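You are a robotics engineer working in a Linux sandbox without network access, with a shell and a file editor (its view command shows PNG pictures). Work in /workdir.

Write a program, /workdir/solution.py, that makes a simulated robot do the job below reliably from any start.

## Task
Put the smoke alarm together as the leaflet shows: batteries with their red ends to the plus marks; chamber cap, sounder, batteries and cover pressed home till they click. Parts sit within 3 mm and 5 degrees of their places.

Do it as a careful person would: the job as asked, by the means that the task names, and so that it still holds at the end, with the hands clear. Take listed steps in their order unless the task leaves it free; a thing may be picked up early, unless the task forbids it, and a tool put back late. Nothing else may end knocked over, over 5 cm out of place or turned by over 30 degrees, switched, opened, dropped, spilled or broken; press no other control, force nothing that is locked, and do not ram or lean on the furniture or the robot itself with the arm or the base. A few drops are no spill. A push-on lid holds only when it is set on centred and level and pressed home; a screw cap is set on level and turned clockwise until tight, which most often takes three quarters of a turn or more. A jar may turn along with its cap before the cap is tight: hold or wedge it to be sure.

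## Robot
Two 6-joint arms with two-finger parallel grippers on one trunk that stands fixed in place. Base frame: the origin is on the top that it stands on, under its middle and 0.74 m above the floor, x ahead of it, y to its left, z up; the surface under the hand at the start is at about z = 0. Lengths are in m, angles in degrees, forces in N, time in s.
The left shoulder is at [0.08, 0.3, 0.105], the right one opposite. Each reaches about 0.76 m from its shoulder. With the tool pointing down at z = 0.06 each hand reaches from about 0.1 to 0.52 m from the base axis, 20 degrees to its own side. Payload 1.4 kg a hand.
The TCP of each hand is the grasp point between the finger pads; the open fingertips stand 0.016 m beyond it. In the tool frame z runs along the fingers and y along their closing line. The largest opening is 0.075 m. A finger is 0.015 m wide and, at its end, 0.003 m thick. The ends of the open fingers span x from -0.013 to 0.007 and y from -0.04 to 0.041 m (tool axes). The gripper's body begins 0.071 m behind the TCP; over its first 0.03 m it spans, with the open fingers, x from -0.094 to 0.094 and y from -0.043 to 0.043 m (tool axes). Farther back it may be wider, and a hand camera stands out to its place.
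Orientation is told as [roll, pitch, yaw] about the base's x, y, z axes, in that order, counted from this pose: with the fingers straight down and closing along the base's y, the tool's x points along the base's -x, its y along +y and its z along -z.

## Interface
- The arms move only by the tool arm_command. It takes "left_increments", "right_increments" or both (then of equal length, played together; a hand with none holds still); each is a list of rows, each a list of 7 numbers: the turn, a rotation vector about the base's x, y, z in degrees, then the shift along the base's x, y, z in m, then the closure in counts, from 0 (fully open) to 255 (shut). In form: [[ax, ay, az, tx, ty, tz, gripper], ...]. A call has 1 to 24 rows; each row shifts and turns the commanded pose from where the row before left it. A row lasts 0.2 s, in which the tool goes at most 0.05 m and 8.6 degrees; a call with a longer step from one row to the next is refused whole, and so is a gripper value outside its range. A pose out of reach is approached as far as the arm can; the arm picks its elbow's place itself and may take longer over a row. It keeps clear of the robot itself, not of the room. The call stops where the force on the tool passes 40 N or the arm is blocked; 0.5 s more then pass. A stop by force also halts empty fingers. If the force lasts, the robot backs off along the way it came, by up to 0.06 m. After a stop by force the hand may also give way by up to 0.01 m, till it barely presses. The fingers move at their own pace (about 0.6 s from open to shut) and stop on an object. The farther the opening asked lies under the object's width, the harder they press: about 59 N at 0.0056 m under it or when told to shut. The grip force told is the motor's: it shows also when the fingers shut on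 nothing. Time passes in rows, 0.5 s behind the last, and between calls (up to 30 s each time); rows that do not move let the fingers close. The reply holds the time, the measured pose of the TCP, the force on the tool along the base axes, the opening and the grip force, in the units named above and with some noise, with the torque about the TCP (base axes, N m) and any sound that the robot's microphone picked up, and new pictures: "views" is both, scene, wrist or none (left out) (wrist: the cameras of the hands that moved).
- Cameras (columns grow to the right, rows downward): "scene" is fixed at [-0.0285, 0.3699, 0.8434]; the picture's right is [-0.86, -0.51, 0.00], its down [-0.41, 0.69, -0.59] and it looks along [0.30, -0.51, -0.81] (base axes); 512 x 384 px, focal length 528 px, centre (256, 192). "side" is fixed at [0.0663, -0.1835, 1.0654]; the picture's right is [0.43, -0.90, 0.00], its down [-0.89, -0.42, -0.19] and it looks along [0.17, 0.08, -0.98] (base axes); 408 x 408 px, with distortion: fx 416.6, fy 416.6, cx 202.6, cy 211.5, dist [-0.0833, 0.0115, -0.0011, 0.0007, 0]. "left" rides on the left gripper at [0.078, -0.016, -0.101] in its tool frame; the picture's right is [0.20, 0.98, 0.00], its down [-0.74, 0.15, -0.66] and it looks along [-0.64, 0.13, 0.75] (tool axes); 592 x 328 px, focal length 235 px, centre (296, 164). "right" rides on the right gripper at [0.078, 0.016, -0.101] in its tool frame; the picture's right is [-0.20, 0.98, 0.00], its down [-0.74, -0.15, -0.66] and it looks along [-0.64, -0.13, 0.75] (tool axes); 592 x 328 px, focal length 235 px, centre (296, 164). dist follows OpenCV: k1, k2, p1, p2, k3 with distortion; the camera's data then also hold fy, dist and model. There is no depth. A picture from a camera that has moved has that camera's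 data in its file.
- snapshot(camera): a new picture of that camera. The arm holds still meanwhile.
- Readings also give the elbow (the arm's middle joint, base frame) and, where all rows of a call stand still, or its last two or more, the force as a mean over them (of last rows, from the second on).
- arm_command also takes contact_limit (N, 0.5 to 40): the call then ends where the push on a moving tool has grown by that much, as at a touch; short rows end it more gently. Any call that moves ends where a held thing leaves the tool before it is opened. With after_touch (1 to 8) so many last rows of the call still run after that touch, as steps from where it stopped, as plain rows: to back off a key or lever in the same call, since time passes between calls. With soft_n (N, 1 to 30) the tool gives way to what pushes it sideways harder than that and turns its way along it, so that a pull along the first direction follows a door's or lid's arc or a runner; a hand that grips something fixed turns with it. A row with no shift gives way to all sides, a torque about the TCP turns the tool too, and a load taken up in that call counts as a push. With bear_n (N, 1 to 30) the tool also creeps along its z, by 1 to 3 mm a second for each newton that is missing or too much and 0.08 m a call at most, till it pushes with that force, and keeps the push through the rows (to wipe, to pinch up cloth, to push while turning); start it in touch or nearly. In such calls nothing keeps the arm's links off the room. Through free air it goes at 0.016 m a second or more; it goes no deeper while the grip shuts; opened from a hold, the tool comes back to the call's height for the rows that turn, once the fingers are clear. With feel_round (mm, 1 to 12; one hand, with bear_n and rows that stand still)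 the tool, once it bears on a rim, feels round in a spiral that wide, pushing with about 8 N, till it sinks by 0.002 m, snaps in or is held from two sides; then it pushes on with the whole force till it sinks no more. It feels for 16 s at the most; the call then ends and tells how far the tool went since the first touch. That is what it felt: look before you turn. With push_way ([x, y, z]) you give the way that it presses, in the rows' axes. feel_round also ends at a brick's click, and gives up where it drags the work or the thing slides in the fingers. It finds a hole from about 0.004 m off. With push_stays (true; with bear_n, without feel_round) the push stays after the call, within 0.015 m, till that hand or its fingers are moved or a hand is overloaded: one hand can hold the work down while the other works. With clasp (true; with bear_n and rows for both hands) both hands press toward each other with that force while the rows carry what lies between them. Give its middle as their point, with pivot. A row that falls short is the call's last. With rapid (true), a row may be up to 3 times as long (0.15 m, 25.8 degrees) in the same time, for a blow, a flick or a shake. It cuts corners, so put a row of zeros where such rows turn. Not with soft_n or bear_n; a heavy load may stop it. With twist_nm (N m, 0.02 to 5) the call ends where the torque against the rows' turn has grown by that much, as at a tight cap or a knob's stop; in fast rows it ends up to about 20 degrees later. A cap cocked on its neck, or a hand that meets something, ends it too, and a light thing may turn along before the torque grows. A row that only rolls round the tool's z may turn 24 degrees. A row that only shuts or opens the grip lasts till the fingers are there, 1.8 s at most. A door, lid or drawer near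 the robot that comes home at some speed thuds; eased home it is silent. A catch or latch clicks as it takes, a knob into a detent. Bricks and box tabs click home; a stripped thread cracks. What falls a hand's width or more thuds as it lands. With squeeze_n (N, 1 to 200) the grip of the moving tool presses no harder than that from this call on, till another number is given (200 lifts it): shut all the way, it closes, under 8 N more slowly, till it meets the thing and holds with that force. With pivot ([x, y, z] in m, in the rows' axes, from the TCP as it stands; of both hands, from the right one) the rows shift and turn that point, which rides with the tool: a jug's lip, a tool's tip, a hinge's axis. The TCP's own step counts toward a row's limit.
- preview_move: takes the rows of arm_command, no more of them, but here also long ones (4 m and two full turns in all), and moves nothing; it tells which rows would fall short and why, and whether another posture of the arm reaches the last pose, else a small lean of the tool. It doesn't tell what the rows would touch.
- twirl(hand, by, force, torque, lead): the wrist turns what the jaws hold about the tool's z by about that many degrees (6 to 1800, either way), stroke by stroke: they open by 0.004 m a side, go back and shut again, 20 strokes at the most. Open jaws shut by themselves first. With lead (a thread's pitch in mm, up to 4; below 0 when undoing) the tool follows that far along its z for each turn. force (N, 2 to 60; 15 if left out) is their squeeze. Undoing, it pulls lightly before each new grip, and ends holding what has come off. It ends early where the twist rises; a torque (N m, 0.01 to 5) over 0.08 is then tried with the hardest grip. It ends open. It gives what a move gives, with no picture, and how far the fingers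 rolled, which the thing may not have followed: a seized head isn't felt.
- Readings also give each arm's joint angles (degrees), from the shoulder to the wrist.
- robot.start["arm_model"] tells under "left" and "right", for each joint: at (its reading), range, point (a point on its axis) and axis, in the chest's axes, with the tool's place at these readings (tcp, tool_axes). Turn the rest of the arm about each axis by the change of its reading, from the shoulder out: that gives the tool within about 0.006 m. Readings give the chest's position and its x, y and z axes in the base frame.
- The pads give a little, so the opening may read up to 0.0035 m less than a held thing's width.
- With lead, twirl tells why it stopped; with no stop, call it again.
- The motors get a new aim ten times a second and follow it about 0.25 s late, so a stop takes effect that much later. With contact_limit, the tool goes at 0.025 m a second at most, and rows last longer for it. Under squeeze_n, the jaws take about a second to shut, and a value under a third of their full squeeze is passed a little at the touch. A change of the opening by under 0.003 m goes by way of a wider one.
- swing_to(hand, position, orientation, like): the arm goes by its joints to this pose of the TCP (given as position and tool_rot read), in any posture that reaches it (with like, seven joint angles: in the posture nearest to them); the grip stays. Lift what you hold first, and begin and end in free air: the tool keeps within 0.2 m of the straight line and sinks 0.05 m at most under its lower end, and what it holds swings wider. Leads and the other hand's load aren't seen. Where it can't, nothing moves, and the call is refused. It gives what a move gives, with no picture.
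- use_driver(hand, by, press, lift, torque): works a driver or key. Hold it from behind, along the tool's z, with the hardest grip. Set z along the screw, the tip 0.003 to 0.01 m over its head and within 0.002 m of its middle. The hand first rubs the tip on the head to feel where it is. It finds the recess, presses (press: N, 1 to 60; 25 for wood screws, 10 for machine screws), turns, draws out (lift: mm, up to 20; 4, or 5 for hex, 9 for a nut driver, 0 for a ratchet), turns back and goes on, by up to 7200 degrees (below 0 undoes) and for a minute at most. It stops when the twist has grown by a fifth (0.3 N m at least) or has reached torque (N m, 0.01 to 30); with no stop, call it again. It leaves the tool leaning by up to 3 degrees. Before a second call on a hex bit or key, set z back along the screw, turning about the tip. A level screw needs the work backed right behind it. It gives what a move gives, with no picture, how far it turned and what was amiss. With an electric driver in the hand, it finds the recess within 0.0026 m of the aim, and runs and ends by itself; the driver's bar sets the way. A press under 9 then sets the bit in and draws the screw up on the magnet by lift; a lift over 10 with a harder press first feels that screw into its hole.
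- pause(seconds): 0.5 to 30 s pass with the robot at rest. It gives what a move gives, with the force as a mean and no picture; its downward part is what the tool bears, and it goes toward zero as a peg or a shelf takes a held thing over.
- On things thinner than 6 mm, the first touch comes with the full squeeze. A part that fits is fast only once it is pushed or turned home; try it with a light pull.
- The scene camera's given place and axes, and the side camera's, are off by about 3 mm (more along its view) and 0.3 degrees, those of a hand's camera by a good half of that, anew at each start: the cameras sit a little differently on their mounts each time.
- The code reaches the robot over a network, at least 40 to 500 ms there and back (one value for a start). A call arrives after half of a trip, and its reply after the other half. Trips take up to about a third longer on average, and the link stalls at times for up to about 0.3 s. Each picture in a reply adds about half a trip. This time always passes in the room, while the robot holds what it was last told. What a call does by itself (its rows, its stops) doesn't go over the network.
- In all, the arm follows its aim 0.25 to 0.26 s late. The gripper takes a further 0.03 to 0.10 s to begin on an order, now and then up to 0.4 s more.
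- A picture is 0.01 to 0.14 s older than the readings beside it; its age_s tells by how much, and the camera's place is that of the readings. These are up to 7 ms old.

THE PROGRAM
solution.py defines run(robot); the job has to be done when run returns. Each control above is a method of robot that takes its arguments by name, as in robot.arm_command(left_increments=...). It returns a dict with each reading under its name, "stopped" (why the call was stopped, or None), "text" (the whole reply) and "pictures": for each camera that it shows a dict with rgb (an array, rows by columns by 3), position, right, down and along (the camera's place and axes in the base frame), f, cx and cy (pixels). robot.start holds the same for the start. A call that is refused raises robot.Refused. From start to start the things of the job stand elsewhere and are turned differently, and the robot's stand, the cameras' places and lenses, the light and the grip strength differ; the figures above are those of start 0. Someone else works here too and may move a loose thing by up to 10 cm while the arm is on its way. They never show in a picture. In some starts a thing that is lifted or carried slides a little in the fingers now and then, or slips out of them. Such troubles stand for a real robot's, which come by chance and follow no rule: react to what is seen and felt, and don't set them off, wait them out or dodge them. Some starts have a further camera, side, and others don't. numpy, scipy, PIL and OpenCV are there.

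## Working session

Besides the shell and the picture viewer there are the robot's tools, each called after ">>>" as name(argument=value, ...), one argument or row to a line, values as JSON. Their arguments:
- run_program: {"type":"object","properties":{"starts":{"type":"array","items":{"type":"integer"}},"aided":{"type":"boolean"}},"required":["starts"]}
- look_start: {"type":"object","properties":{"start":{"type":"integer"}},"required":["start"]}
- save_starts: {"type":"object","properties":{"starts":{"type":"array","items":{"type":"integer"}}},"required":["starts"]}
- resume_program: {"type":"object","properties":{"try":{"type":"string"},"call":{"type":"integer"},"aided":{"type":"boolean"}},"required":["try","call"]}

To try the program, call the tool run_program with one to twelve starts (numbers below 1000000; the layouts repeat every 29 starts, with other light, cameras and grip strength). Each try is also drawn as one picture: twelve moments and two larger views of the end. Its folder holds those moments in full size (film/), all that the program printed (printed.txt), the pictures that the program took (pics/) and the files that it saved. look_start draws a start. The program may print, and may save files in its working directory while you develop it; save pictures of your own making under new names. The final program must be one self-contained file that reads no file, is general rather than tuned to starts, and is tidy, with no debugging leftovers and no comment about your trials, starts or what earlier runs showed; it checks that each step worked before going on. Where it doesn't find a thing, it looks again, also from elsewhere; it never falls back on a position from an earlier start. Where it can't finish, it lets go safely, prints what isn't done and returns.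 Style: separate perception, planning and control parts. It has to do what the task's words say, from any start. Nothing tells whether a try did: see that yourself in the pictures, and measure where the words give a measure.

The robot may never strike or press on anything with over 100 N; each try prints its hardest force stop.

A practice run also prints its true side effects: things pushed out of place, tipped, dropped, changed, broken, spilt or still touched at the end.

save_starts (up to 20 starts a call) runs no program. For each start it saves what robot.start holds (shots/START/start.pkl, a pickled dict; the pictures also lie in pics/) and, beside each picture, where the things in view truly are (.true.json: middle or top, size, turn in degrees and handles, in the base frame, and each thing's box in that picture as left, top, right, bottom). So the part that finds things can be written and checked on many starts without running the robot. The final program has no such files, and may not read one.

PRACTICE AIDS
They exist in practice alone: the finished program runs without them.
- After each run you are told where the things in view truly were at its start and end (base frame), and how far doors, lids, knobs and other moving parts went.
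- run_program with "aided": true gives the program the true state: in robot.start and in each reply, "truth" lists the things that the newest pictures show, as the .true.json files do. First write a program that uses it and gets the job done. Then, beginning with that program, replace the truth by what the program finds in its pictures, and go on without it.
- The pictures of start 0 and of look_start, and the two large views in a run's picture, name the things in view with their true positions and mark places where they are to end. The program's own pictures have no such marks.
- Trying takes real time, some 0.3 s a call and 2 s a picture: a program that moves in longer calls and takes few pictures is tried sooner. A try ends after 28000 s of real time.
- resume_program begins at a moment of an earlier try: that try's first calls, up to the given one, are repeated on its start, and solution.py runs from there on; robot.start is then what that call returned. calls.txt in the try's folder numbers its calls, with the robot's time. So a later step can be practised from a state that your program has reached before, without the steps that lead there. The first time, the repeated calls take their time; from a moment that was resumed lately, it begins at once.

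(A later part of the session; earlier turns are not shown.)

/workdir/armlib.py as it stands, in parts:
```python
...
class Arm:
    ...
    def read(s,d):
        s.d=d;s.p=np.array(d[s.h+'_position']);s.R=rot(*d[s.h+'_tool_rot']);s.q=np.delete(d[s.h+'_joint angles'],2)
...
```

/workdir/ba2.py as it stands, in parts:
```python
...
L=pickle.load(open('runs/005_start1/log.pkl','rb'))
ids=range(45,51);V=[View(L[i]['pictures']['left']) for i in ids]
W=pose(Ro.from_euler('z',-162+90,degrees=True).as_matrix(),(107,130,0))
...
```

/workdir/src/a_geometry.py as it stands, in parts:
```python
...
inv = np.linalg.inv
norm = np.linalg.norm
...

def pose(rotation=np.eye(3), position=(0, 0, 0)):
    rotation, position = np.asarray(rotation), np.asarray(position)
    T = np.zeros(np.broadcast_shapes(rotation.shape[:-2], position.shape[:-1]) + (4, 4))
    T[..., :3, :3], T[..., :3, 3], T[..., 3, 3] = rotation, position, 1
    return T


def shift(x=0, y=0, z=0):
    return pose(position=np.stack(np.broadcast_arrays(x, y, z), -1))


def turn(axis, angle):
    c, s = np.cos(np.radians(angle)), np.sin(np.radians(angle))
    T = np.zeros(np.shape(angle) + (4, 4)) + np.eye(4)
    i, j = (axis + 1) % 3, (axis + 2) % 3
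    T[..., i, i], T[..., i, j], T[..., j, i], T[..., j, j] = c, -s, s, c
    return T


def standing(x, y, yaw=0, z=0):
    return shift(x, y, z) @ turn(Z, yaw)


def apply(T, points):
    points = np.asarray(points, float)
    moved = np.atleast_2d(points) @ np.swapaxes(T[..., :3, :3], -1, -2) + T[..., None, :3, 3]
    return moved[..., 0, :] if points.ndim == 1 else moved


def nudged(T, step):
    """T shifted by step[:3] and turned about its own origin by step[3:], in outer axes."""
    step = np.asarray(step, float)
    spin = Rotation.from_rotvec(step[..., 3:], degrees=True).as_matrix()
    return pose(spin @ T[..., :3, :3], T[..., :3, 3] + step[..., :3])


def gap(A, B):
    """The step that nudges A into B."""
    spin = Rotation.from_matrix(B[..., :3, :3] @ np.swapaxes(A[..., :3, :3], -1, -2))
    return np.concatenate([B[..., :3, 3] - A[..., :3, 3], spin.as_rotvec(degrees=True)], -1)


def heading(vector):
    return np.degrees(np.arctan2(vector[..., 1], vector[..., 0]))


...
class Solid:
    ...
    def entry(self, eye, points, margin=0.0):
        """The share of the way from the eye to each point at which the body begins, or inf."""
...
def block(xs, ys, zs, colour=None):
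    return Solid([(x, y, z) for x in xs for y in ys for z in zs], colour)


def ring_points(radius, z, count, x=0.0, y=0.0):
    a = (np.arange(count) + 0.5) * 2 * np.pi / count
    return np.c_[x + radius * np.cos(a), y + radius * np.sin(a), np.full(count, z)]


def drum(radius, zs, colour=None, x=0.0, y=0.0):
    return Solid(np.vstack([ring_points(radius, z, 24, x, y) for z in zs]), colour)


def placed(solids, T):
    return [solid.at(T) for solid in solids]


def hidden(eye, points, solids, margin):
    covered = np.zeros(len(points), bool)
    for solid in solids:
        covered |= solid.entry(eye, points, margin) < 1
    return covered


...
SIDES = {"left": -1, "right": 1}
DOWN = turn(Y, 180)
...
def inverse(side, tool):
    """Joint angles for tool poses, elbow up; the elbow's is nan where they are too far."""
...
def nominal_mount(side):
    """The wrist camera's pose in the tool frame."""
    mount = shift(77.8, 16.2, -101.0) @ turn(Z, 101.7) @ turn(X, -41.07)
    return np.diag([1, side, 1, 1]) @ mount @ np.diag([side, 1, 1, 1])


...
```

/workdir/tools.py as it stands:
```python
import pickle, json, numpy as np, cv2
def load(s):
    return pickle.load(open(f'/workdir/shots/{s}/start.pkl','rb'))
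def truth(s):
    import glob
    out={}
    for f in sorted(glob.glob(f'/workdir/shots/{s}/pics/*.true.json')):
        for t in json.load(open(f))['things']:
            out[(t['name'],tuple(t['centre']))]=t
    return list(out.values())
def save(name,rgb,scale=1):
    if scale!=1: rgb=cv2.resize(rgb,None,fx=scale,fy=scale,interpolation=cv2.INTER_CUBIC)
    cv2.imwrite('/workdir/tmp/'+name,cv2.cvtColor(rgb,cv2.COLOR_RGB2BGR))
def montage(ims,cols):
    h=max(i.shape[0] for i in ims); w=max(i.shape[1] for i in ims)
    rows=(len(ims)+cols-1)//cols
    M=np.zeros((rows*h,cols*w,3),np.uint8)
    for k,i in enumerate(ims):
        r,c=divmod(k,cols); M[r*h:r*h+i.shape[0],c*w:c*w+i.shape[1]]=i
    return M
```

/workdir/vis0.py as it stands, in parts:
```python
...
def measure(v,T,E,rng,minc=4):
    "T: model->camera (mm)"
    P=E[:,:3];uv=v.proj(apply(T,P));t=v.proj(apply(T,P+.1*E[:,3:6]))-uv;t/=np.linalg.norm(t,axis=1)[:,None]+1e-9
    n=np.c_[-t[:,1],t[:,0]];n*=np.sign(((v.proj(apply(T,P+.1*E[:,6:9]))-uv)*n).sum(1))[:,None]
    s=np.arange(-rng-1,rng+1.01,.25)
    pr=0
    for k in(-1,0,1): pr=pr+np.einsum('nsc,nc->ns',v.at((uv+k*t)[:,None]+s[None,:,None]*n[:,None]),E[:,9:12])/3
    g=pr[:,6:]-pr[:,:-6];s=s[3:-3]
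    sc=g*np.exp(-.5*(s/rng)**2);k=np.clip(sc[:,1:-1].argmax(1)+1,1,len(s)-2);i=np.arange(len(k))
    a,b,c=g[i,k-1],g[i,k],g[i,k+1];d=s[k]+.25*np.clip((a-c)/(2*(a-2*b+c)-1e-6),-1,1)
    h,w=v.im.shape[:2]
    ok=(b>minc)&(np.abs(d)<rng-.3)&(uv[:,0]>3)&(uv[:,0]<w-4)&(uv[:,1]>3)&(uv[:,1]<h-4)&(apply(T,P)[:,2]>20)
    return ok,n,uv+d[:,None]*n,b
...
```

View /workdir/tmp/a.png

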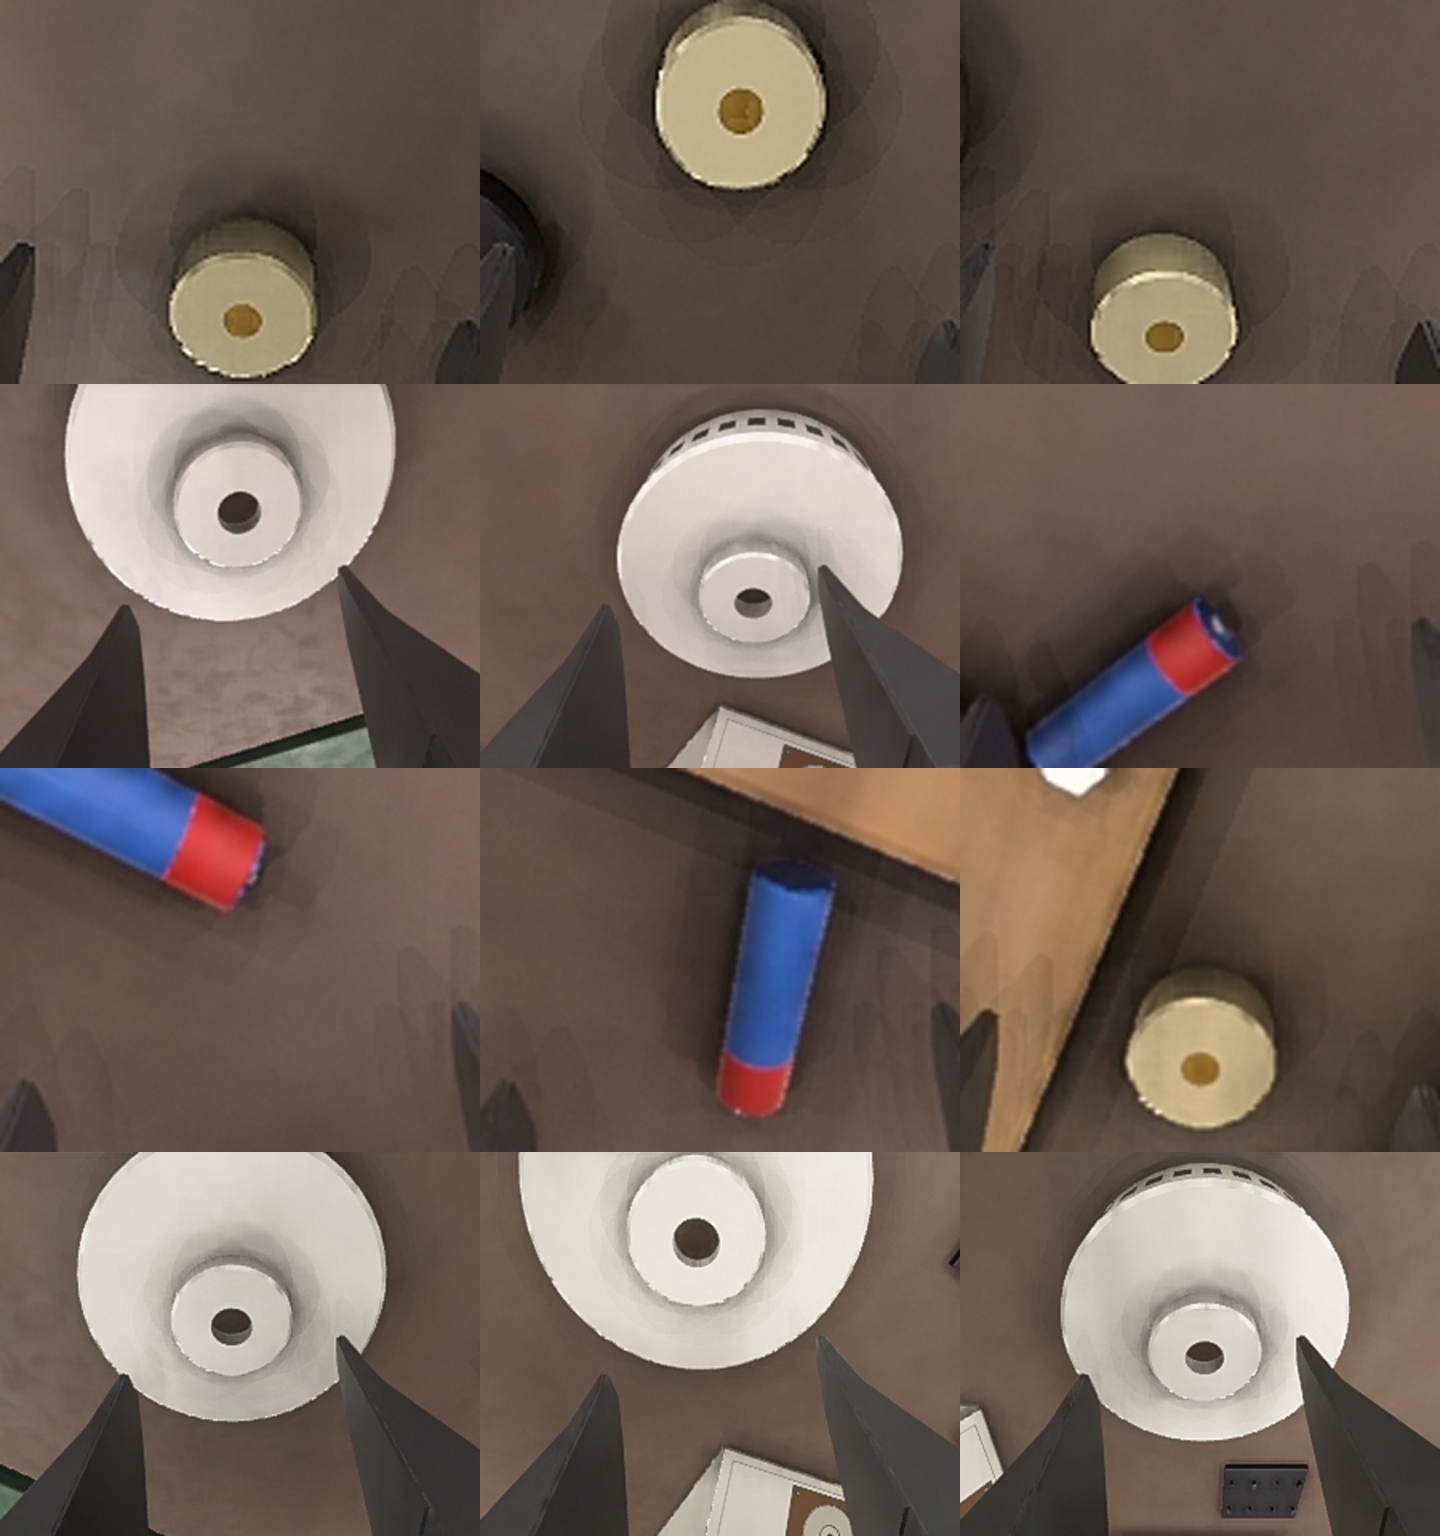

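```bash
cd /workdir; cat > src/b_things.py <<'E'
from a_geometry import *  # BUILD-DROP


# =============================================================================
# What the things look like
# =============================================================================
# An outline is an array with one row for each sample of an edge: its point, the
# edge's direction, a direction across it, and weights on red, green and blue that
# grow that way (all zero where any change of colour will do).

ANY, LIGHTER, GREENER, REDDER, BLUER, WOODIER = (
    (0, 0, 0), (0, 1, 0), (-0.7, 1, -0.3), (1, -1, 0), (0, 0, 1), (0.7, 0.3, -1))


def samples(points, along, across, change):
    return np.hstack(np.broadcast_arrays(points, along, across, change)).astype(float)


def line(start, end, across, count, change=ANY, spare=0.12):
    start, way = np.array(start, float), np.subtract(end, start)
    points = start + way * np.linspace(spare, 1 - spare, count)[:, None]
    return samples(points, way / norm(way), across, change)


def rectangle(x, y, half_x, half_y, z, count, change=ANY, spare=0.12):
    """Its colour change is the one met going outward."""
    corners = [(x + a * half_x, y + b * half_y, z) for a, b in ((1, -1), (1, 1), (-1, 1), (-1, -1))]
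    ways = ((1, 0, 0), (0, 1, 0), (-1, 0, 0), (0, -1, 0))
    return np.vstack([line(corners[k], corners[(k + 1) % 4], ways[k], count, change, spare)
                      for k in range(4)])


def circle(radius, z, count, change=ANY, x=0.0, y=0.0):
    """Its colour change is the one met going outward."""
    out = ring_points(1, 0, count)
    return samples(out * radius + (x, y, z), np.cross((0, 0, 1), out), out, change)


def facing(outline, eye):
    return ((eye - outline[:, :3]) * outline[:, 6:9]).sum(1) > 0


def near(outline, eye):
    return outline[facing(outline, eye)]


def far(outline, eye):
    return outline[~facing(outline, eye)]


def flanks(radius, zs, eye, count, change=ANY, x=0.0, y=0.0):
    """The two lines along which an upright cylinder stands out from what lies behind it."""
    way = eye - (x, y, 0)
    spread = np.degrees(np.arccos(min(1, radius / norm(way[:2]))))
    outs = [turn(Z, heading(way) + k * spread)[:3, X] for k in (-1, 1)]
    return np.vstack([line(*[out * radius + (x, y, z) for z in zs], out, count, change) for out in outs])


def silhouette(radius, zs, eye, count, change=ANY, x=0.0, y=0.0):
    return np.vstack([near(circle(radius, zs[0], count, change, x, y), eye),
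                      far(circle(radius, zs[1], count, change, x, y), eye),
                      flanks(radius, zs, eye, int((zs[1] - zs[0]) / 3), change, x, y)])


def moved(outline, T):
    R = T[:3, :3].T
    return np.hstack([apply(T, outline[:, :3]), outline[:, 3:6] @ R, outline[:, 6:9] @ R, outline[:, 9:]])


def less(change):
    return -np.array(change)


def finger_outline(opening):
    edges = []
    for k in (-1, 1):
        def at(x, y, z):
            return x, k * (opening / 2 + y), z
        edges += [line(at(8, 3, 15), at(8, 6, -10), (0, k, 0), 12),
                  line(at(8, 6, -10), at(8, 25, -56), (0, k, 0), 12),
                  line(at(8, 0, 15), at(8, 3, 15), (0, 0, 1), 4, spare=0.3),
                  line(at(-1, 0, 14), at(-16, 0, -7), (-1, 0, 0), 8),
                  line(at(-16, 0, -7), at(-41, 0, -41), (-1, 0, 0), 8)]
    return np.vstack(edges)


class Thing:
    """A rigid thing: its coloured solids and its outline as seen from an eye in its own frame."""

    def __init__(self, name, solids, outline=None):
        self.name, self.solids, self.outline = name, solids, outline


# The base: origin on the table under the middle of the white dish, plus marks toward -y.
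BOARD_HALF, BOARD_TOP, FLOOR = (89.2, 111.6), 17.3, 27.3


def base_outline(eye):
    edges = [far(rectangle(0, 0, *BOARD_HALF, BOARD_TOP, 36, less(WOODIER), 0.04), eye),
             far(circle(68.1, 30.3, 90, less(BLUER)), eye)]
    for x in (-44.83, 44.83):
        strip = np.vstack([rectangle(x, -10, 5.92, 6, FLOOR, 5, LIGHTER),
                           rectangle(x, 5, 5.92, 9, FLOOR, 7, LIGHTER)])
        edges += [strip[strip[:, 6] != 0], rectangle(np.sign(x) * 39, -37.15, 5.42, 5.42, FLOOR, 5, LIGHTER),
                  line((x - 6, -3.16, FLOOR), (x + 6, -3.16, FLOOR), (0, -1, 0), 5, REDDER)]
    return np.vstack(edges)


BASE = Thing("base", [block((-89.2, 89.2), (-111.6, 111.6), (0, BOARD_TOP), "wood"),
                      drum(68.1, (BOARD_TOP, FLOOR - 0.2), "white")]
             + [block((x - 10, x + 10), (y - 3, y + 3), (FLOOR, 40)) for x in (-45, 45) for y in (-18, 18)]
             + [block((x - 6, x + 6), (y - 2, y + 2), (FLOOR, 45)) for x in (-45, 45) for y in (-27, 27)]
             + [block((x - 6, x + 6), (-15, 15), (FLOOR - 1, FLOOR)) for x in (-45, 45)], base_outline)

CHAMBER_Y, POST_Y = -32.0, 32.0


def circuit_outline(eye):
    return np.vstack([rectangle(0, 0, 21, 53, 2, 22, less(GREENER), 0.05),
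                      circle(3.2, 2, 10, GREENER, -15, -12), circle(3.2, 2, 10, GREENER, 15, 46),
                      far(circle(15.5, 26, 40, ANY, y=CHAMBER_Y), eye),
                      flanks(15.5, (4, 24), eye, 6, y=CHAMBER_Y)])


CIRCUIT = Thing("circuit board", [block((-21, 21), (-53, 53), (0, 2), "green"),
                                  drum(15.5, (2, 26), "dark", y=CHAMBER_Y), drum(19, (2, 4), "dark", y=CHAMBER_Y),
                                  block((-7, 7), (-7, 7), (2, 6.4)), drum(3.3, (6, 17)), drum(5, (2, 8), y=POST_Y)],
                circuit_outline)

SCREEN = Thing("insect screen", [drum(19, (0, 9), "dark"), drum(19, (9, 9.9), "white"), drum(15.5, (9, 10))],
               lambda eye: np.vstack([silhouette(19, (0, 10), eye, 50), circle(16, 10, 40)]))

CAP = Thing("chamber cap", [drum(19, (0, 12), "dark")], lambda eye: silhouette(19, (0, 12), eye, 60))

SOUNDER = Thing("sounder", [drum(15, (0, 15.9), "cream"), drum(4, (15, 16))],
                lambda eye: np.vstack([silhouette(15, (0, 16), eye, 50), circle(4, 16, 20, BLUER)]))

PLUNGER = Thing("plunger", [drum(8, (0, 43), "red")], lambda eye: silhouette(8, (0, 43), eye, 30, less(REDDER)))

# A battery lies along its y, with the red end toward -y.
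CELL_AXES = shift(z=7.25) @ turn(X, 90)


def battery_outline(eye):
    eye = apply(inv(CELL_AXES), eye)
    edges = [flanks(7.25, (-24, 14), eye, 14, less(BLUER)), flanks(7.25, (14, 24), eye, 4, less(REDDER))]
    for z, change, seen in ((14, (1, 0, -1), near), (24, less(REDDER), near), (-25, BLUER, near if eye[Z] > -25 else far)):
        edge = seen(circle(7.25, z, 24, change), eye)
        edge[:, 6:9] = (0, 0, 1 if seen is near else -1)
        edges.append(edge)
    return moved(np.vstack(edges), CELL_AXES)


BATTERY = Thing("battery", placed([drum(7.25, (-25, 14), "blue"), drum(7.25, (14, 24), "red")], CELL_AXES),
                battery_outline)

COVER = Thing("cover", [drum(71, (0, 30)), drum(71, (30, 38), "white"), drum(25, (38, 53.9), "white"), drum(9, (53, 54))],
              lambda eye: np.vstack([far(circle(71, 38, 100, less(BLUER)), eye), circle(25, 54, 50, less(LIGHTER)),
                                     circle(9, 54, 24, LIGHTER)]))
E
cat > src/c_perception.py <<'E'
from b_things import *  # BUILD-DROP


# =============================================================================
# Perception
# =============================================================================

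# Colours as log red/green, log blue/green and log brightness, taken relative to the
# table's: the middle and the spread of each.
COLOURS = {
    "table": ((0, 0, -0.1), (0.06, 0.06, 0.35)),
    "wood": ((0.15, -0.45, 0.3), (0.1, 0.2, 0.4)),
    "white": ((-0.18, 0.1, 0.75), (0.06, 0.08, 0.25)),
    "cream": ((-0.1, -0.2, 0.55), (0.07, 0.12, 0.35)),
    "dark": ((-0.2, 0.15, -0.6), (0.08, 0.1, 0.5)),
    "green": ((-0.9, -0.3, 0.2), (0.3, 0.2, 0.45)),
    "blue": ((-0.7, 0.75, 0), (0.3, 0.25, 0.5)),
    "red": ((1.2, 0.15, 0), (0.45, 0.2, 0.5)),
}
PALETTE = list(COLOURS)


class View:
    """A picture, the pose of its camera, and the solids known to stand in its way."""

    def __init__(self, picture, T=None, blockers=()):
        self.rgb = np.asarray(picture["rgb"], np.float32)
        self.focal = np.array([picture["f"], picture.get("fy", picture["f"])])
        self.centre = np.array([picture["cx"], picture["cy"]]) - 0.5
        self.distortion = picture.get("dist")
        if T is None:
            axes = np.c_[picture["right"], picture["down"], picture["along"]]
            T = pose(Rotation.from_matrix(axes).as_matrix(), 1000 * np.array(picture["position"]))
        self.T, self.blockers, self._colours = T, list(blockers), None

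    @property
    def eye(self):
        return self.T[:3, 3]

    def project(self, points):
        local = apply(inv(self.T), points)
        flat = np.where(local[..., 2:] > 10, local[..., :2] / np.maximum(local[..., 2:], 10), 5.0)
        if self.distortion is not None:
            k1, k2, p1, p2, k3 = self.distortion
            x, y, r2 = flat[..., :1], flat[..., 1:], np.minimum((flat ** 2).sum(-1, keepdims=True), 2)
            flat = (flat * (1 + r2 * (k1 + r2 * (k2 + r2 * k3)) + 2 * (p1 * y + p2 * x)) + r2 * (p2, p1))
        return flat * self.focal + self.centre

    def rays(self, pixels):
        flat = (np.asarray(pixels, float) - self.centre) / self.focal
        if self.distortion is not None:
            flat = cv2.undistortPoints(flat[:, None], np.eye(3), np.array(self.distortion, float))[:, 0]
        return np.c_[flat, np.ones(len(flat))] @ self.T[:3, :3].T

    def on_level(self, pixels, z=0.0):
        rays = self.rays(pixels)
        return self.eye + rays * ((z - self.eye[Z]) / np.minimum(rays[:, Z], -1e-3))[:, None]

    def inside(self, pixels, border=0):
        return ((pixels >= border) & (pixels < np.array(self.rgb.shape[1::-1]) - 1 - border)).all(-1)

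    def sees(self, points, margin=1.5):
        return self.inside(self.project(points), 3) & ~hidden(self.eye, points, self.blockers, margin)

    def tints(self):
        r, g, b = np.log(self.rgb + 6).transpose(2, 0, 1)
        return np.dstack([r - g, b - g, (r + g + b) / 3])

    def table_tint(self):
        """The commonest brownish tint in the picture."""
        tints = self.tints()[::3, ::3].reshape(-1, 3)
        brown = tints[(np.abs(tints[:, :2] - (0.2, -0.14)) < 0.2).all(1)
                      & (np.abs(tints[:, 0] - tints[:, 1] - 0.33) < 0.17)]
        if len(brown) < 50:
            return np.array([0.2, -0.14, 4.5])
        mode = np.median(brown, 0)
        for _ in range(6):
            weights = np.exp(-(((brown - mode) / (0.06, 0.06, 0.4)) ** 2).sum(1))
            mode = weights @ brown / weights.sum()
        return mode

    @property
    def colours(self):
        """For each pixel, the chance of each colour of the palette."""
        if self._colours is None:
            tints = self.tints() - self.table_tint().astype(np.float32)
            odds = np.dstack([(1 + (((tints - middle) / spread) ** 2).sum(-1) / 4) ** -4
                              for middle, spread in np.array(list(COLOURS.values()), np.float32)])
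            self._colours = odds / (odds.sum(-1, keepdims=True) + 1e-3)
        return self._colours


def patches(view, thing, T, count=260):
    """Points of the thing that show a known colour and points just outside its silhouette.

    Returns them in the thing's frame with a weight for each colour of the palette; the
    weighted chances of those colours add up to 1 where the thing shows perfectly.
    """
    back = inv(T)
    eye = apply(back, view.eye)
    corners = np.vstack([solid.corners for solid in thing.solids])
    rim = max(0.08 * np.ptp(corners, axis=0).max(), 5.0, 3 * norm(eye) / view.focal[0])
    pixels = view.project(apply(T, corners))
    pad = 1.2 * rim * view.focal[0] / norm(eye)
    low, high = pixels.min(0) - pad, pixels.max(0) + pad
    cells = np.arange(2 * count)[:, None] * (0.7549, 0.5698) % 1
    ends = eye + 4 * norm(eye) * view.rays(low + cells * (high - low)) @ back[:3, :3].T
    depths = np.array([solid.entry(eye, ends) for solid in thing.solids])
    fringe = np.min([solid.entry(eye, ends, rim) for solid in thing.solids], 0)
    depth, shown = depths.min(0), np.array([str(solid.colour) for solid in thing.solids])[depths.argmin(0)]
    hit = np.isfinite(depth)
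    around = ~hit & np.isfinite(fringe)
    level = (corners.mean(0) - eye) @ (ends - eye).T / ((ends - eye) ** 2).sum(1)
    points = eye + (ends - eye) * np.where(hit, depth, level)[:, None]
    weights = np.zeros((len(points), len(PALETTE)), np.float32)
    for colour in set(shown[hit]) & set(PALETTE):
        mine = hit & (shown == colour)
        weights[mine, PALETTE.index(colour)] = mine.sum() ** -0.5
    weights /= max(weights.sum(), 1e-6)
    weights[around] = -weights.sum(0) / max(around.sum(), 1)
    used = weights.any(1)
    return points[used], weights[used]


class Matcher:
    """Rates how well the colours of a view agree with a thing near a given pose."""

    def __init__(self, view, thing, T):
        self.view = view
        self.points, weights = patches(view, thing, T)
        self.share = np.maximum(weights, 0).sum(1)
        self.visible = self.share @ view.sees(apply(T, self.points))
        self.used = np.flatnonzero(weights.any(0))
        self.weights = weights[:, self.used]
        chances = view.colours[..., self.used].copy()
        blocked = np.zeros(view.rgb.shape[:2], np.uint8)
        for solid in view.blockers:
            if (apply(inv(view.T), solid.corners)[:, Z] > 10).all():
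                cv2.fillConvexPoly(blocked, cv2.convexHull(view.project(solid.corners).astype(np.int32)), 1)
        chances[blocked > 0] = 0
        self.chances = np.pad(chances, ((1, 1), (1, 1), (0, 0)))

    def __call__(self, poses):
        pixels = self.view.project(apply(poses, self.points)) + 1.5
        column = np.clip(pixels[..., 0], 0, self.chances.shape[1] - 1).astype(int)
        row = np.clip(pixels[..., 1], 0, self.chances.shape[0] - 1).astype(int)
        return np.einsum("...pc,pc->...", self.chances[row, column], self.weights)


def search(rate, T, spread, rounds=8, count=240):
    """The best rated pose about T, by drawing ever closer round the best draws."""
    random = np.random.default_rng(0)
    middle, scatter = np.zeros(6), np.diag(np.square(spread, dtype=float))
    for turn_number in range(rounds):
        steps = random.multivariate_normal(middle, scatter, count * (4 if turn_number == 0 else 1))
        merit = rate(nudged(T, steps)) - 0.004 * ((steps / np.maximum(spread, 1e-6)) ** 2).sum(1)
        best = steps[np.argsort(-merit)[:count // 10]]
        middle, scatter = best.mean(0), 0.25 * scatter + np.cov(best.T)
    T = nudged(T, middle)
    return T, float(rate(T))


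def find_edges(view, outline, reach):
    """For samples of edges in the view's frame: the normals and the pixels where the edges are."""
    pixels = view.project(outline[:, :3])
    along = view.project(outline[:, :3] + 0.1 * outline[:, 3:6]) - pixels
    along /= norm(along, axis=1, keepdims=True) + 1e-9
    normals = along[:, ::-1] * (-1, 1)
    across = view.project(outline[:, :3] + 0.1 * outline[:, 6:9]) - pixels
    normals *= np.where((across * normals).sum(1) < 0, -1, 1)[:, None]
    offsets = np.arange(-reach - 1, reach + 1.01, 0.25)
    profile = 0
    for aside in (-1, 0, 1):
        grid = ((pixels + aside * along)[:, None] + offsets[:, None] * normals[:, None]).astype(np.float32)
        profile = profile + cv2.remap(view.rgb, grid, None, cv2.INTER_CUBIC, borderMode=cv2.BORDER_REPLICATE) / 3
    rise, offsets, change = profile[:, 6:] - profile[:, :-6], offsets[3:-3], outline[:, 9:]
    strength = np.where(change.any(1)[:, None], np.einsum("nsc,nc->ns", rise, change), norm(rise, axis=2) / 1.7)
    peak = (strength * np.exp(-0.5 * (offsets / reach) ** 2))[:, 1:-1].argmax(1) + 1
    before, top, after = (strength[np.arange(len(peak)), peak + k] for k in (-1, 0, 1))
    offset = offsets[peak] + 0.25 * np.clip((before - after) / (2 * (before - 2 * top + after) - 1e-6), -1, 1)
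    found = (top > 4) & (np.abs(offset) < reach - 0.3)
    return found, normals, pixels + offset[:, None] * normals


def visible_outline(view, thing, T):
    eye = apply(inv(T), view.eye)
    outline = thing.outline(eye)
    return outline[~hidden(eye, outline[:, :3], thing.solids, -0.6) & view.sees(apply(T, outline[:, :3]))]


def fit(views, thing, guess, spread, reaches=(6, 4, 2.5, 2), start=None):
    """The pose that lays the thing's outline on the edges in the views, and the share that it meets."""
    T, share = guess if start is None else start, 0.0
    stiffness = np.diag(np.square(1.0 / np.asarray(spread)))
    probes = np.vstack([np.zeros(6), 0.01 * np.eye(6)])
    for reach in reaches:
        matches, total = [], 0
        for view in views:
            outline = visible_outline(view, thing, T)
            if len(outline):
                found, normals, pixels = find_edges(view, moved(outline, T), reach)
                matches.append((view, outline[found, :3], normals[found], pixels[found]))
                total += len(outline)
        if total < 12:
            return T, 0.0
        for _ in range(5):
            misses = np.hstack([((view.project(apply(nudged(T, probes), points)) - pixels) * normals).sum(-1)
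                                for view, points, normals, pixels in matches])
            slopes = (misses[1:] - misses[0]) / 0.01
            weighted = slopes / (1 + (5 * misses[0] / reach) ** 2) / (0.3 * reach) ** 2
            T = nudged(T, -np.linalg.solve(weighted @ slopes.T + stiffness,
                                           weighted @ misses[0] + stiffness @ gap(guess, T)))
        share = (np.abs(misses[0]) < 0.7).sum() / total
    return T, share
E
cat > dv.py <<'E'
"dev helpers"
import sys;sys.path.insert(0,'/workdir/src');sys.path.insert(0,'/workdir')
import pickle,json,time,glob
from c_perception import *
from tools import *
np.set_printoptions(precision=2,suppress=True,linewidth=200)
def readq(d,h):
    T=pose(Rotation.from_euler('xyz',d[h+'_tool_rot'],degrees=True).as_matrix()@DOWN[:3,:3],1000*np.array(d[h+'_position']))
    return inverse(SIDES[h],T)
def overlay(view,items,s=3,box=None,pad=20,gamma=.75):
    im=cv2.resize((255*(view.rgb/255)**gamma).astype(np.uint8),None,fx=s,fy=s,interpolation=cv2.INTER_CUBIC);U=[]
    for th,T in items:
        o=visible_outline(view,th,T)
        if not len(o): continue
        uv=view.project(apply(T,o[:,:3]));U.append(uv)
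        f,n,px=find_edges(view,moved(o,T),2);ok=f&(np.abs(((px-uv)*n).sum(1))<.7)
        for p,k in zip((uv+.5)*s-.5,ok): cv2.circle(im,(int(p[0]*16),int(p[1]*16)),16,(0,255,255) if k else (255,0,255),-1,cv2.LINE_AA,4)
    if box=='auto' and U:
        u=U[0];box=np.r_[np.maximum(u.min(0)-pad,0),u.max(0)+pad].astype(int)
    if box is not None and not isinstance(box,str): im=im[box[1]*s:box[3]*s,box[0]*s:box[2]*s]
    return im
NAMES={'circuit board':CIRCUIT,'insect screen':SCREEN,'chamber cap':CAP,'sounder':SOUNDER,'red test plunger':PLUNGER,'blue battery':BATTERY,'alarm cover':COVER}
def tpose(t):
    c=1000*np.array(t['centre']);return standing(c[0],c[1],t['yaw']+90,max(0,c[2]-500*t['size'][2]) if c[2]-500*t['size'][2]>2 else 0)
def tboard(tr):
    r=[t for t in tr if t['name']=='battery rest'][0]
    return standing(1000*r['centre'][0],1000*r['centre'][1],r['yaw']+90)@shift(56,185)
E
cat > t.py <<'E'
from dv import *
S={}
tt=[]
for s in range(40):
    st=load(s);tr=truth(s)
    try: B=tboard(tr)
    except: continue
    for cam in('scene','side'):
        if cam not in st['pictures']: continue
        v=View(st['pictures'][cam]);m=v.table_tint();tt.append(m);ti=v.tints()-m
        for th,T in [(NAMES[t['name']],tpose(t)) for t in tr if t['name'] in NAMES]+[(BASE,B)]:
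            M=Matcher(v,th,T)
            if M.visible<.9: continue
            T2,sc=search(M,T,(3,3,0,0,0,1),4,100)
            S.setdefault(th.name+' score',[]).append([sc])
            if sc<.15: continue
            P,W=patches(v,th,T2);uv=v.project(apply(T2,P)).round().astype(int);ok=v.inside(uv)
            for k,c in enumerate(PALETTE):
                u=uv[ok&(W[:,k]>0)]
                if len(u): S.setdefault(th.name+' '+c,[]).extend(ti[u[:,1],u[:,0]])
            u=uv[ok&(W.min(1)<0)];S.setdefault('halo',[]).extend(ti[u[:,1],u[:,0]])
print(np.percentile(tt,[0,10,50,90,100],axis=0))
for k in sorted(S): print(k,len(S[k]),*np.percentile(S[k],[10,25,50,75,90],axis=0).T)
E
time python t.py
```

```text
[[ 0.07 -0.21  4.32]
 [ 0.14 -0.19  4.4 ]
 [ 0.19 -0.14  4.57]
 [ 0.23 -0.1   4.75]
 [ 0.26 -0.05  5.16]]
base score 80 [0.25 0.43 0.6  0.7  0.72]
base white 4985 [-0.17 -0.16 -0.15 -0.13 -0.07] [0.03 0.06 0.07 0.08 0.12] [0.04 0.4  0.62 0.71 0.79]
base wood 10643 [-0.16  0.02  0.08  0.11  0.14] [-0.27 -0.24 -0.19 -0.04  0.11] [-0.43 -0.1   0.08  0.22  0.39]
battery blue 13329 [-0.6  -0.52 -0.41 -0.25 -0.08] [0.34 0.46 0.55 0.62 0.66] [-0.47 -0.16  0.03  0.16  0.28]
battery red 4016 [0.19 0.36 0.53 0.71 0.85] [0.03 0.08 0.15 0.27 0.37] [-0.58 -0.29 -0.08  0.08  0.2 ]
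battery score 160 [0.54 0.76 0.81 0.83 0.84]
chamber cap dark 12708 [-0.16 -0.15 -0.13 -0.06 -0.01] [0.02 0.06 0.1  0.12 0.14] [-1.1  -0.69 -0.56 -0.42 -0.23]
chamber cap score 80 [0.2  0.53 0.66 0.72 0.76]
circuit board dark 4538 [-0.53 -0.29 -0.18 -0.13 -0.05] [-0.2  -0.05  0.06  0.11  0.14] [-1.75 -1.33 -0.99 -0.6  -0.23]
circuit board green 7521 [-0.91 -0.81 -0.64 -0.45 -0.28] [-0.38 -0.33 -0.26 -0.18 -0.09] [-0.57 -0.33 -0.17 -0.04  0.07]
circuit board score 80 [0.41 0.6  0.72 0.75 0.77]
cover score 80 [0.2  0.46 0.75 0.89 0.91]
cover white 17443 [-0.18 -0.17 -0.16 -0.15 -0.13] [0.06 0.07 0.08 0.1  0.12] [-0.04  0.64  0.78  0.84  0.89]
halo 149006 [-0.13 -0.02 -0.    0.01  0.08] [-0.05 -0.01  0.    0.03  0.11] [-0.45 -0.26 -0.15 -0.06  0.02]
insect screen dark 2342 [-0.16 -0.14 -0.11 -0.07 -0.02] [0.02 0.06 0.09 0.12 0.13] [-0.83 -0.53 -0.26 -0.02  0.24]
insect screen score 80 [0.14 0.29 0.38 0.48 0.58]
insect screen white 3465 [-0.17 -0.15 -0.13 -0.1  -0.06] [0.06 0.08 0.1  0.12 0.13] [-0.23  0.02  0.27  0.52  0.73]
plunger red 9745 [0.4  0.6  0.85 1.09 1.23] [-0.19 -0.12 -0.05  0.    0.04] [-0.99 -0.76 -0.5  -0.18  0.01]
plunger score 80 [0.62 0.76 0.78 0.8  0.82]
sounder cream 11158 [-0.11 -0.1  -0.08 -0.06 -0.02] [-0.17 -0.12 -0.09 -0.06 -0.04] [-0.2   0.1   0.55  0.67  0.75]
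sounder score 80 [0.3  0.57 0.64 0.69 0.72]
real	0m54.656s
user	0m53.342s
sys	0m1.264s
```

```bash
cd /workdir; python - <<'E'
import re
p='src/c_perception.py';s=open(p).read()
a=s.index('COLOURS = {');b=s.index('PALETTE =')
s=s[:a]+'''COLOURS = {
    "table": ((0, 0, -0.1), (0.04, 0.04, 0.35)),
    "wood": ((0.11, -0.3, 0.15), (0.06, 0.12, 0.35)),
    "white": ((-0.16, 0.08, 0.72), (0.05, 0.05, 0.25)),
    "cream": ((-0.08, -0.14, 0.45), (0.045, 0.08, 0.4)),
    "dark": ((-0.16, 0.1, -0.65), (0.055, 0.055, 0.5)),
    "green": ((-0.7, -0.28, -0.1), (0.25, 0.15, 0.4)),
    "blue": ((-0.5, 0.6, 0), (0.22, 0.2, 0.45)),
    "red": ((0.85, 0.02, -0.3), (0.35, 0.17, 0.55)),
}
'''+s[b:]
open(p,'w').write(s)
E
cat >> dv.py <<'E'
def bundle(groups,make,par,free,reaches=(4,3,2,2,2,2),sig=3.):
    """groups: list of dict(views,T,T0,spread,[arg]); make(par,arg)->Thing"""
    par=dict(par);p0=dict(par);probes=np.vstack([np.zeros(6),0.01*np.eye(6)])
    for reach in reaches:
        H=np.eye(len(free))/sig**2;g=np.array([par[k]-p0[k] for k in free])/sig**2;R=[]
        ths={}
        def mk(k,arg):
            if (k,arg) not in ths:
                p=dict(par)
                if k: p[k]+=.01
                ths[k,arg]=make(p,arg)
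            return ths[k,arg]
        for G in groups:
            th=mk(None,G.get('arg'));G['T'],G['share']=fit(G['views'],th,G['T0'],G['spread'],(reach,),G['T']);T=G['T']
            A=[];B=[];r=[]
            for v in G['views']:
                eye=apply(inv(T),v.eye);o=th.outline(eye);vis=~hidden(eye,o[:,:3],th.solids,-.6)&v.sees(apply(T,o[:,:3]))
                if not vis.any(): continue
                f,n,px=find_edges(v,moved(o,T),reach);f&=vis
                res=lambda TT,oo:((v.project(apply(TT,oo[f,:3]))-px[f])*n[f]).sum(-1)
                m=res(nudged(T,probes),o);r.append(m[0]);B.append((m[1:]-m[0])/.01)
                a=[]
                for k in free:
                    oo=mk(k,G.get('arg')).outline(eye);a.append((res(T,oo)-m[0])/.01 if len(oo)==len(o) else 0*m[0])
                A.append(np.array(a))
            if not r: continue
            A,B,r=np.hstack(A),np.hstack(B),np.hstack(r);w=1/(1+(5*r/reach)**2)/(.3*reach)**2;R.append(r)
            S=np.diag(1/np.square(G['spread']));K=inv((B*w)@B.T+S);AB=(A*w)@B.T
            H+=(A*w)@A.T-AB@K@AB.T;g+=(A*w)@r-AB@K@((B*w)@r+S@gap(G['T0'],T))
        d=-np.linalg.solve(H,g)
        for k,x in zip(free,d): par[k]+=x
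        print(reach,'med',np.median(np.abs(np.hstack(R))).round(3),'share',np.mean([G['share'] for G in groups]).round(2))
    print(', '.join(f'{k}={par[k]:.2f}({s:.2f})' for k,s in zip(free,np.sqrt(np.diag(inv(H))))))
    return par
E
cat > fing.py <<'E'
from dv import *
def make(p,opening):
    E=[]
    for k in(-1,1):
        at=lambda x,y,z:(x,k*(opening/2+y),z)
        E+=[line(at(p['ax'],p['ay'],p['az']),at(p['bx'],p['by'],-8),(0,k,0),12),
            line(at(p['cx'],p['cy'],-12),at(p['dx'],p['dy'],-50),(0,k,0),12),
            line(at(p['ax'],0,p['az']),at(p['ax'],3,p['az']),(0,0,1),4,spare=.3)]
        if opening>45: E+=[line(at(p['ex'],p['ey'],10),at(p['fx'],p['fy'],-7),(-1,0,0),8),line(at(p['gx'],p['gy'],-9),at(p['hx'],p['hy'],-36),(-1,0,0),8)]
    E=np.vstack(E);return Thing('f',[],lambda eye:E)
par=dict(ax=8,ay=3,az=15,bx=8,by=6,cx=8,cy=7,dx=8,dy=22.5,ex=-3.5,ey=0,fx=-16,fy=0,gx=-17.5,gy=0,hx=-37,hy=0)
G=[]
for s in range(40):
    st=load(s)
    for h in SIDES:
        G.append(dict(views=[View(st['pictures'][h],nominal_mount(SIDES[h]))],T=np.eye(4),T0=np.eye(4),spread=(2,2,2,.2,.2,.2),arg=75,h=h))
for run in ('006_start4','006_start10','006_start15'):
    for d in pickle.load(open(f'runs/{run}/log.pkl','rb')):
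        if d['tag']=='fing':
            h=d['hand'];G.append(dict(views=[View(d['pictures'][h],nominal_mount(SIDES[h]))],T=np.eye(4),T0=np.eye(4),spread=(2,2,2,.2,.2,.2),arg=d[h+'_opening']*1000,h=h))
for g in G: g['T'],_=fit(g['views'],make(par,g['arg']),g['T0'],g['spread'],(8,6,4))
par=bundle(G,make,par,list(par),sig=1.)
for h in SIDES:
    D=np.array([gap(np.eye(4),g['T']) for g in G[:80] if g['h']==h and g['share']>.6]);print(h,len(D),D.mean(0),D.std(0))
for g in G[80:]: print(g['h'],g['arg'],gap(np.eye(4),g['T']),g['share'].round(2))
save('a.png',montage([overlay(g['views'][0],[(make(par,g['arg']),g['T'])],2,(100,90,500,300)) for g in (G[0],G[3],G[8],G[81],G[83],G[85])],2))
E
python fing.py
```

```text
4 med 0.453 share 0.65
3 med 0.154 share 0.94
2 med 0.104 share 0.96
2 med 0.098 share 0.96
2 med 0.096 share 0.96
2 med 0.097 share 0.96
ax=8.82(0.20), ay=1.70(0.06), az=11.19(0.26), bx=8.87(0.20), by=5.13(0.09), cx=8.94(0.20), cy=5.10(0.15), dx=8.95(0.21), dy=21.10(0.16), ex=-4.15(0.40), ey=-0.70(0.07), fx=-19.10(0.39), fy=-0.56(0.07), gx=-21.25(0.38), gy=-0.19(0.08), hx=-44.75(0.39), hy=1.28(0.08)
left 40 [-0.67 -0.38  0.88  0.    0.02  0.03] [1.59 1.14 1.61 0.07 0.09 0.06]
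right 40 [-1.17  0.64  0.94  0.03 -0.01 -0.02] [1.48 1.23 1.87 0.09 0.1  0.06]
right 51.2 [ 2.02  0.87 -1.97  0.18 -0.    0.12] 0.98
right 36.8 [ 3.28  1.22 -3.84  0.09 -0.04 -0.01] 0.98
right 27.799999999999997 [ 3.68  1.39 -4.17  0.06 -0.06  0.02] 0.82
right 15.100000000000001 [ 3.55  1.41 -3.3   0.02  0.04  0.02] 0.86
right 0.0 [ 0.94  0.74 -0.87  0.1   0.16 -0.03] 0.95
left 50.9 [ 1.45 -0.08 -2.76 -0.01  0.02 -0.11] 0.94
left 37.0 [ 2.15 -0.31 -4.03  0.01 -0.04 -0.06] 0.98
left 28.0 [ 2.87 -0.48 -4.94  0.03 -0.06 -0.05] 0.98
left 15.2 [ 3.11 -0.56 -4.53  0.05  0.05 -0.04] 0.86
left 0.1 [-0.2   0.21 -0.88  0.08  0.08 -0.  ] 0.89
right 51.0 [ 0.09 -0.09 -1.13  0.09 -0.02  0.07] 0.99
right 37.0 [ 0.58  0.12 -1.72  0.01 -0.09  0.03] 0.96
right 28.0 [ 1.53  0.27 -3.09  0.08 -0.07 -0.01] 1.0
right 15.100000000000001 [ 2.14  0.45 -3.27  0.02  0.    0.02] 0.82
right 0.0 [-0.47 -0.18 -0.7   0.03  0.14 -0.03] 0.93
```

View /workdir/tmp/a.png

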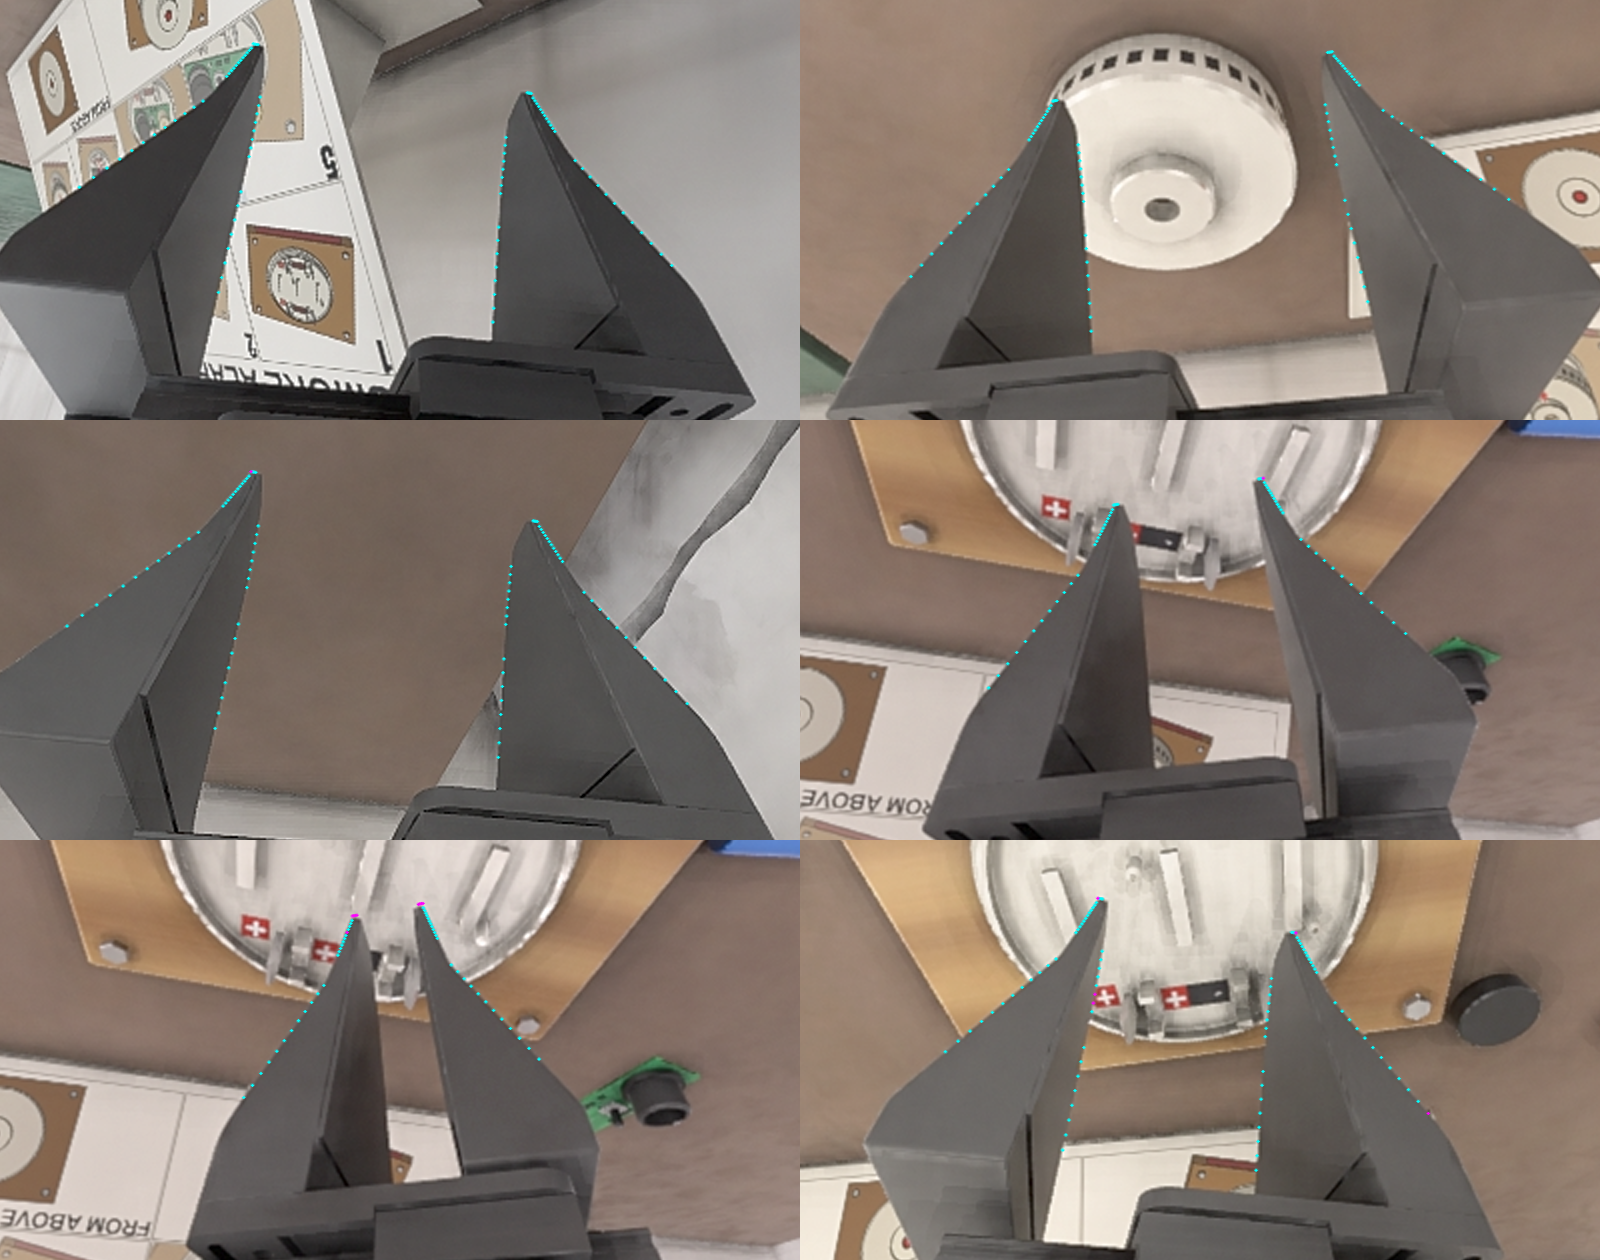

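```bash
cd /workdir; sed -i 's/^for run in (.*$/for run in ():/; s/^par=dict.*/par=dict(ax=7,ay=1.7,az=14,bx=7.5,by=5,cx=7.5,cy=5,dx=7.5,dy=21,ex=-4,ey=-.5,fx=-19,fy=-.5,gx=-21,gy=0,hx=-44,hy=1)/; /^save/d' fing.py; sed -i 's/^par=bundle.*/par=bundle(G,make,par,list(par),(4,3,2,2,2,2,2,2),sig=1.5)/' fing.py; python fing.py
```

```text
4 med 0.191 share 0.87
3 med 0.119 share 0.91
2 med 0.097 share 0.95
2 med 0.094 share 0.95
2 med 0.095 share 0.95
2 med 0.095 share 0.95
2 med 0.095 share 0.95
2 med 0.095 share 0.95
ax=8.47(0.30), ay=1.40(0.15), az=11.08(0.44), bx=8.45(0.30), by=4.86(0.23), cx=8.45(0.30), cy=4.98(0.31), dx=8.41(0.31), dy=21.04(0.32), ex=-4.59(0.68), ey=-0.97(0.15), fx=-20.10(0.67), fy=-0.68(0.15), gx=-21.92(0.66), gy=-0.38(0.16), hx=-45.78(0.67), hy=1.16(0.16)
left 40 [ 0.25 -0.48  0.    0.01  0.01  0.02] [1.58 1.14 1.6  0.07 0.09 0.05]
right 40 [-0.25  0.74  0.04  0.03 -0.01 -0.02] [1.47 1.22 1.85 0.09 0.11 0.06]
```

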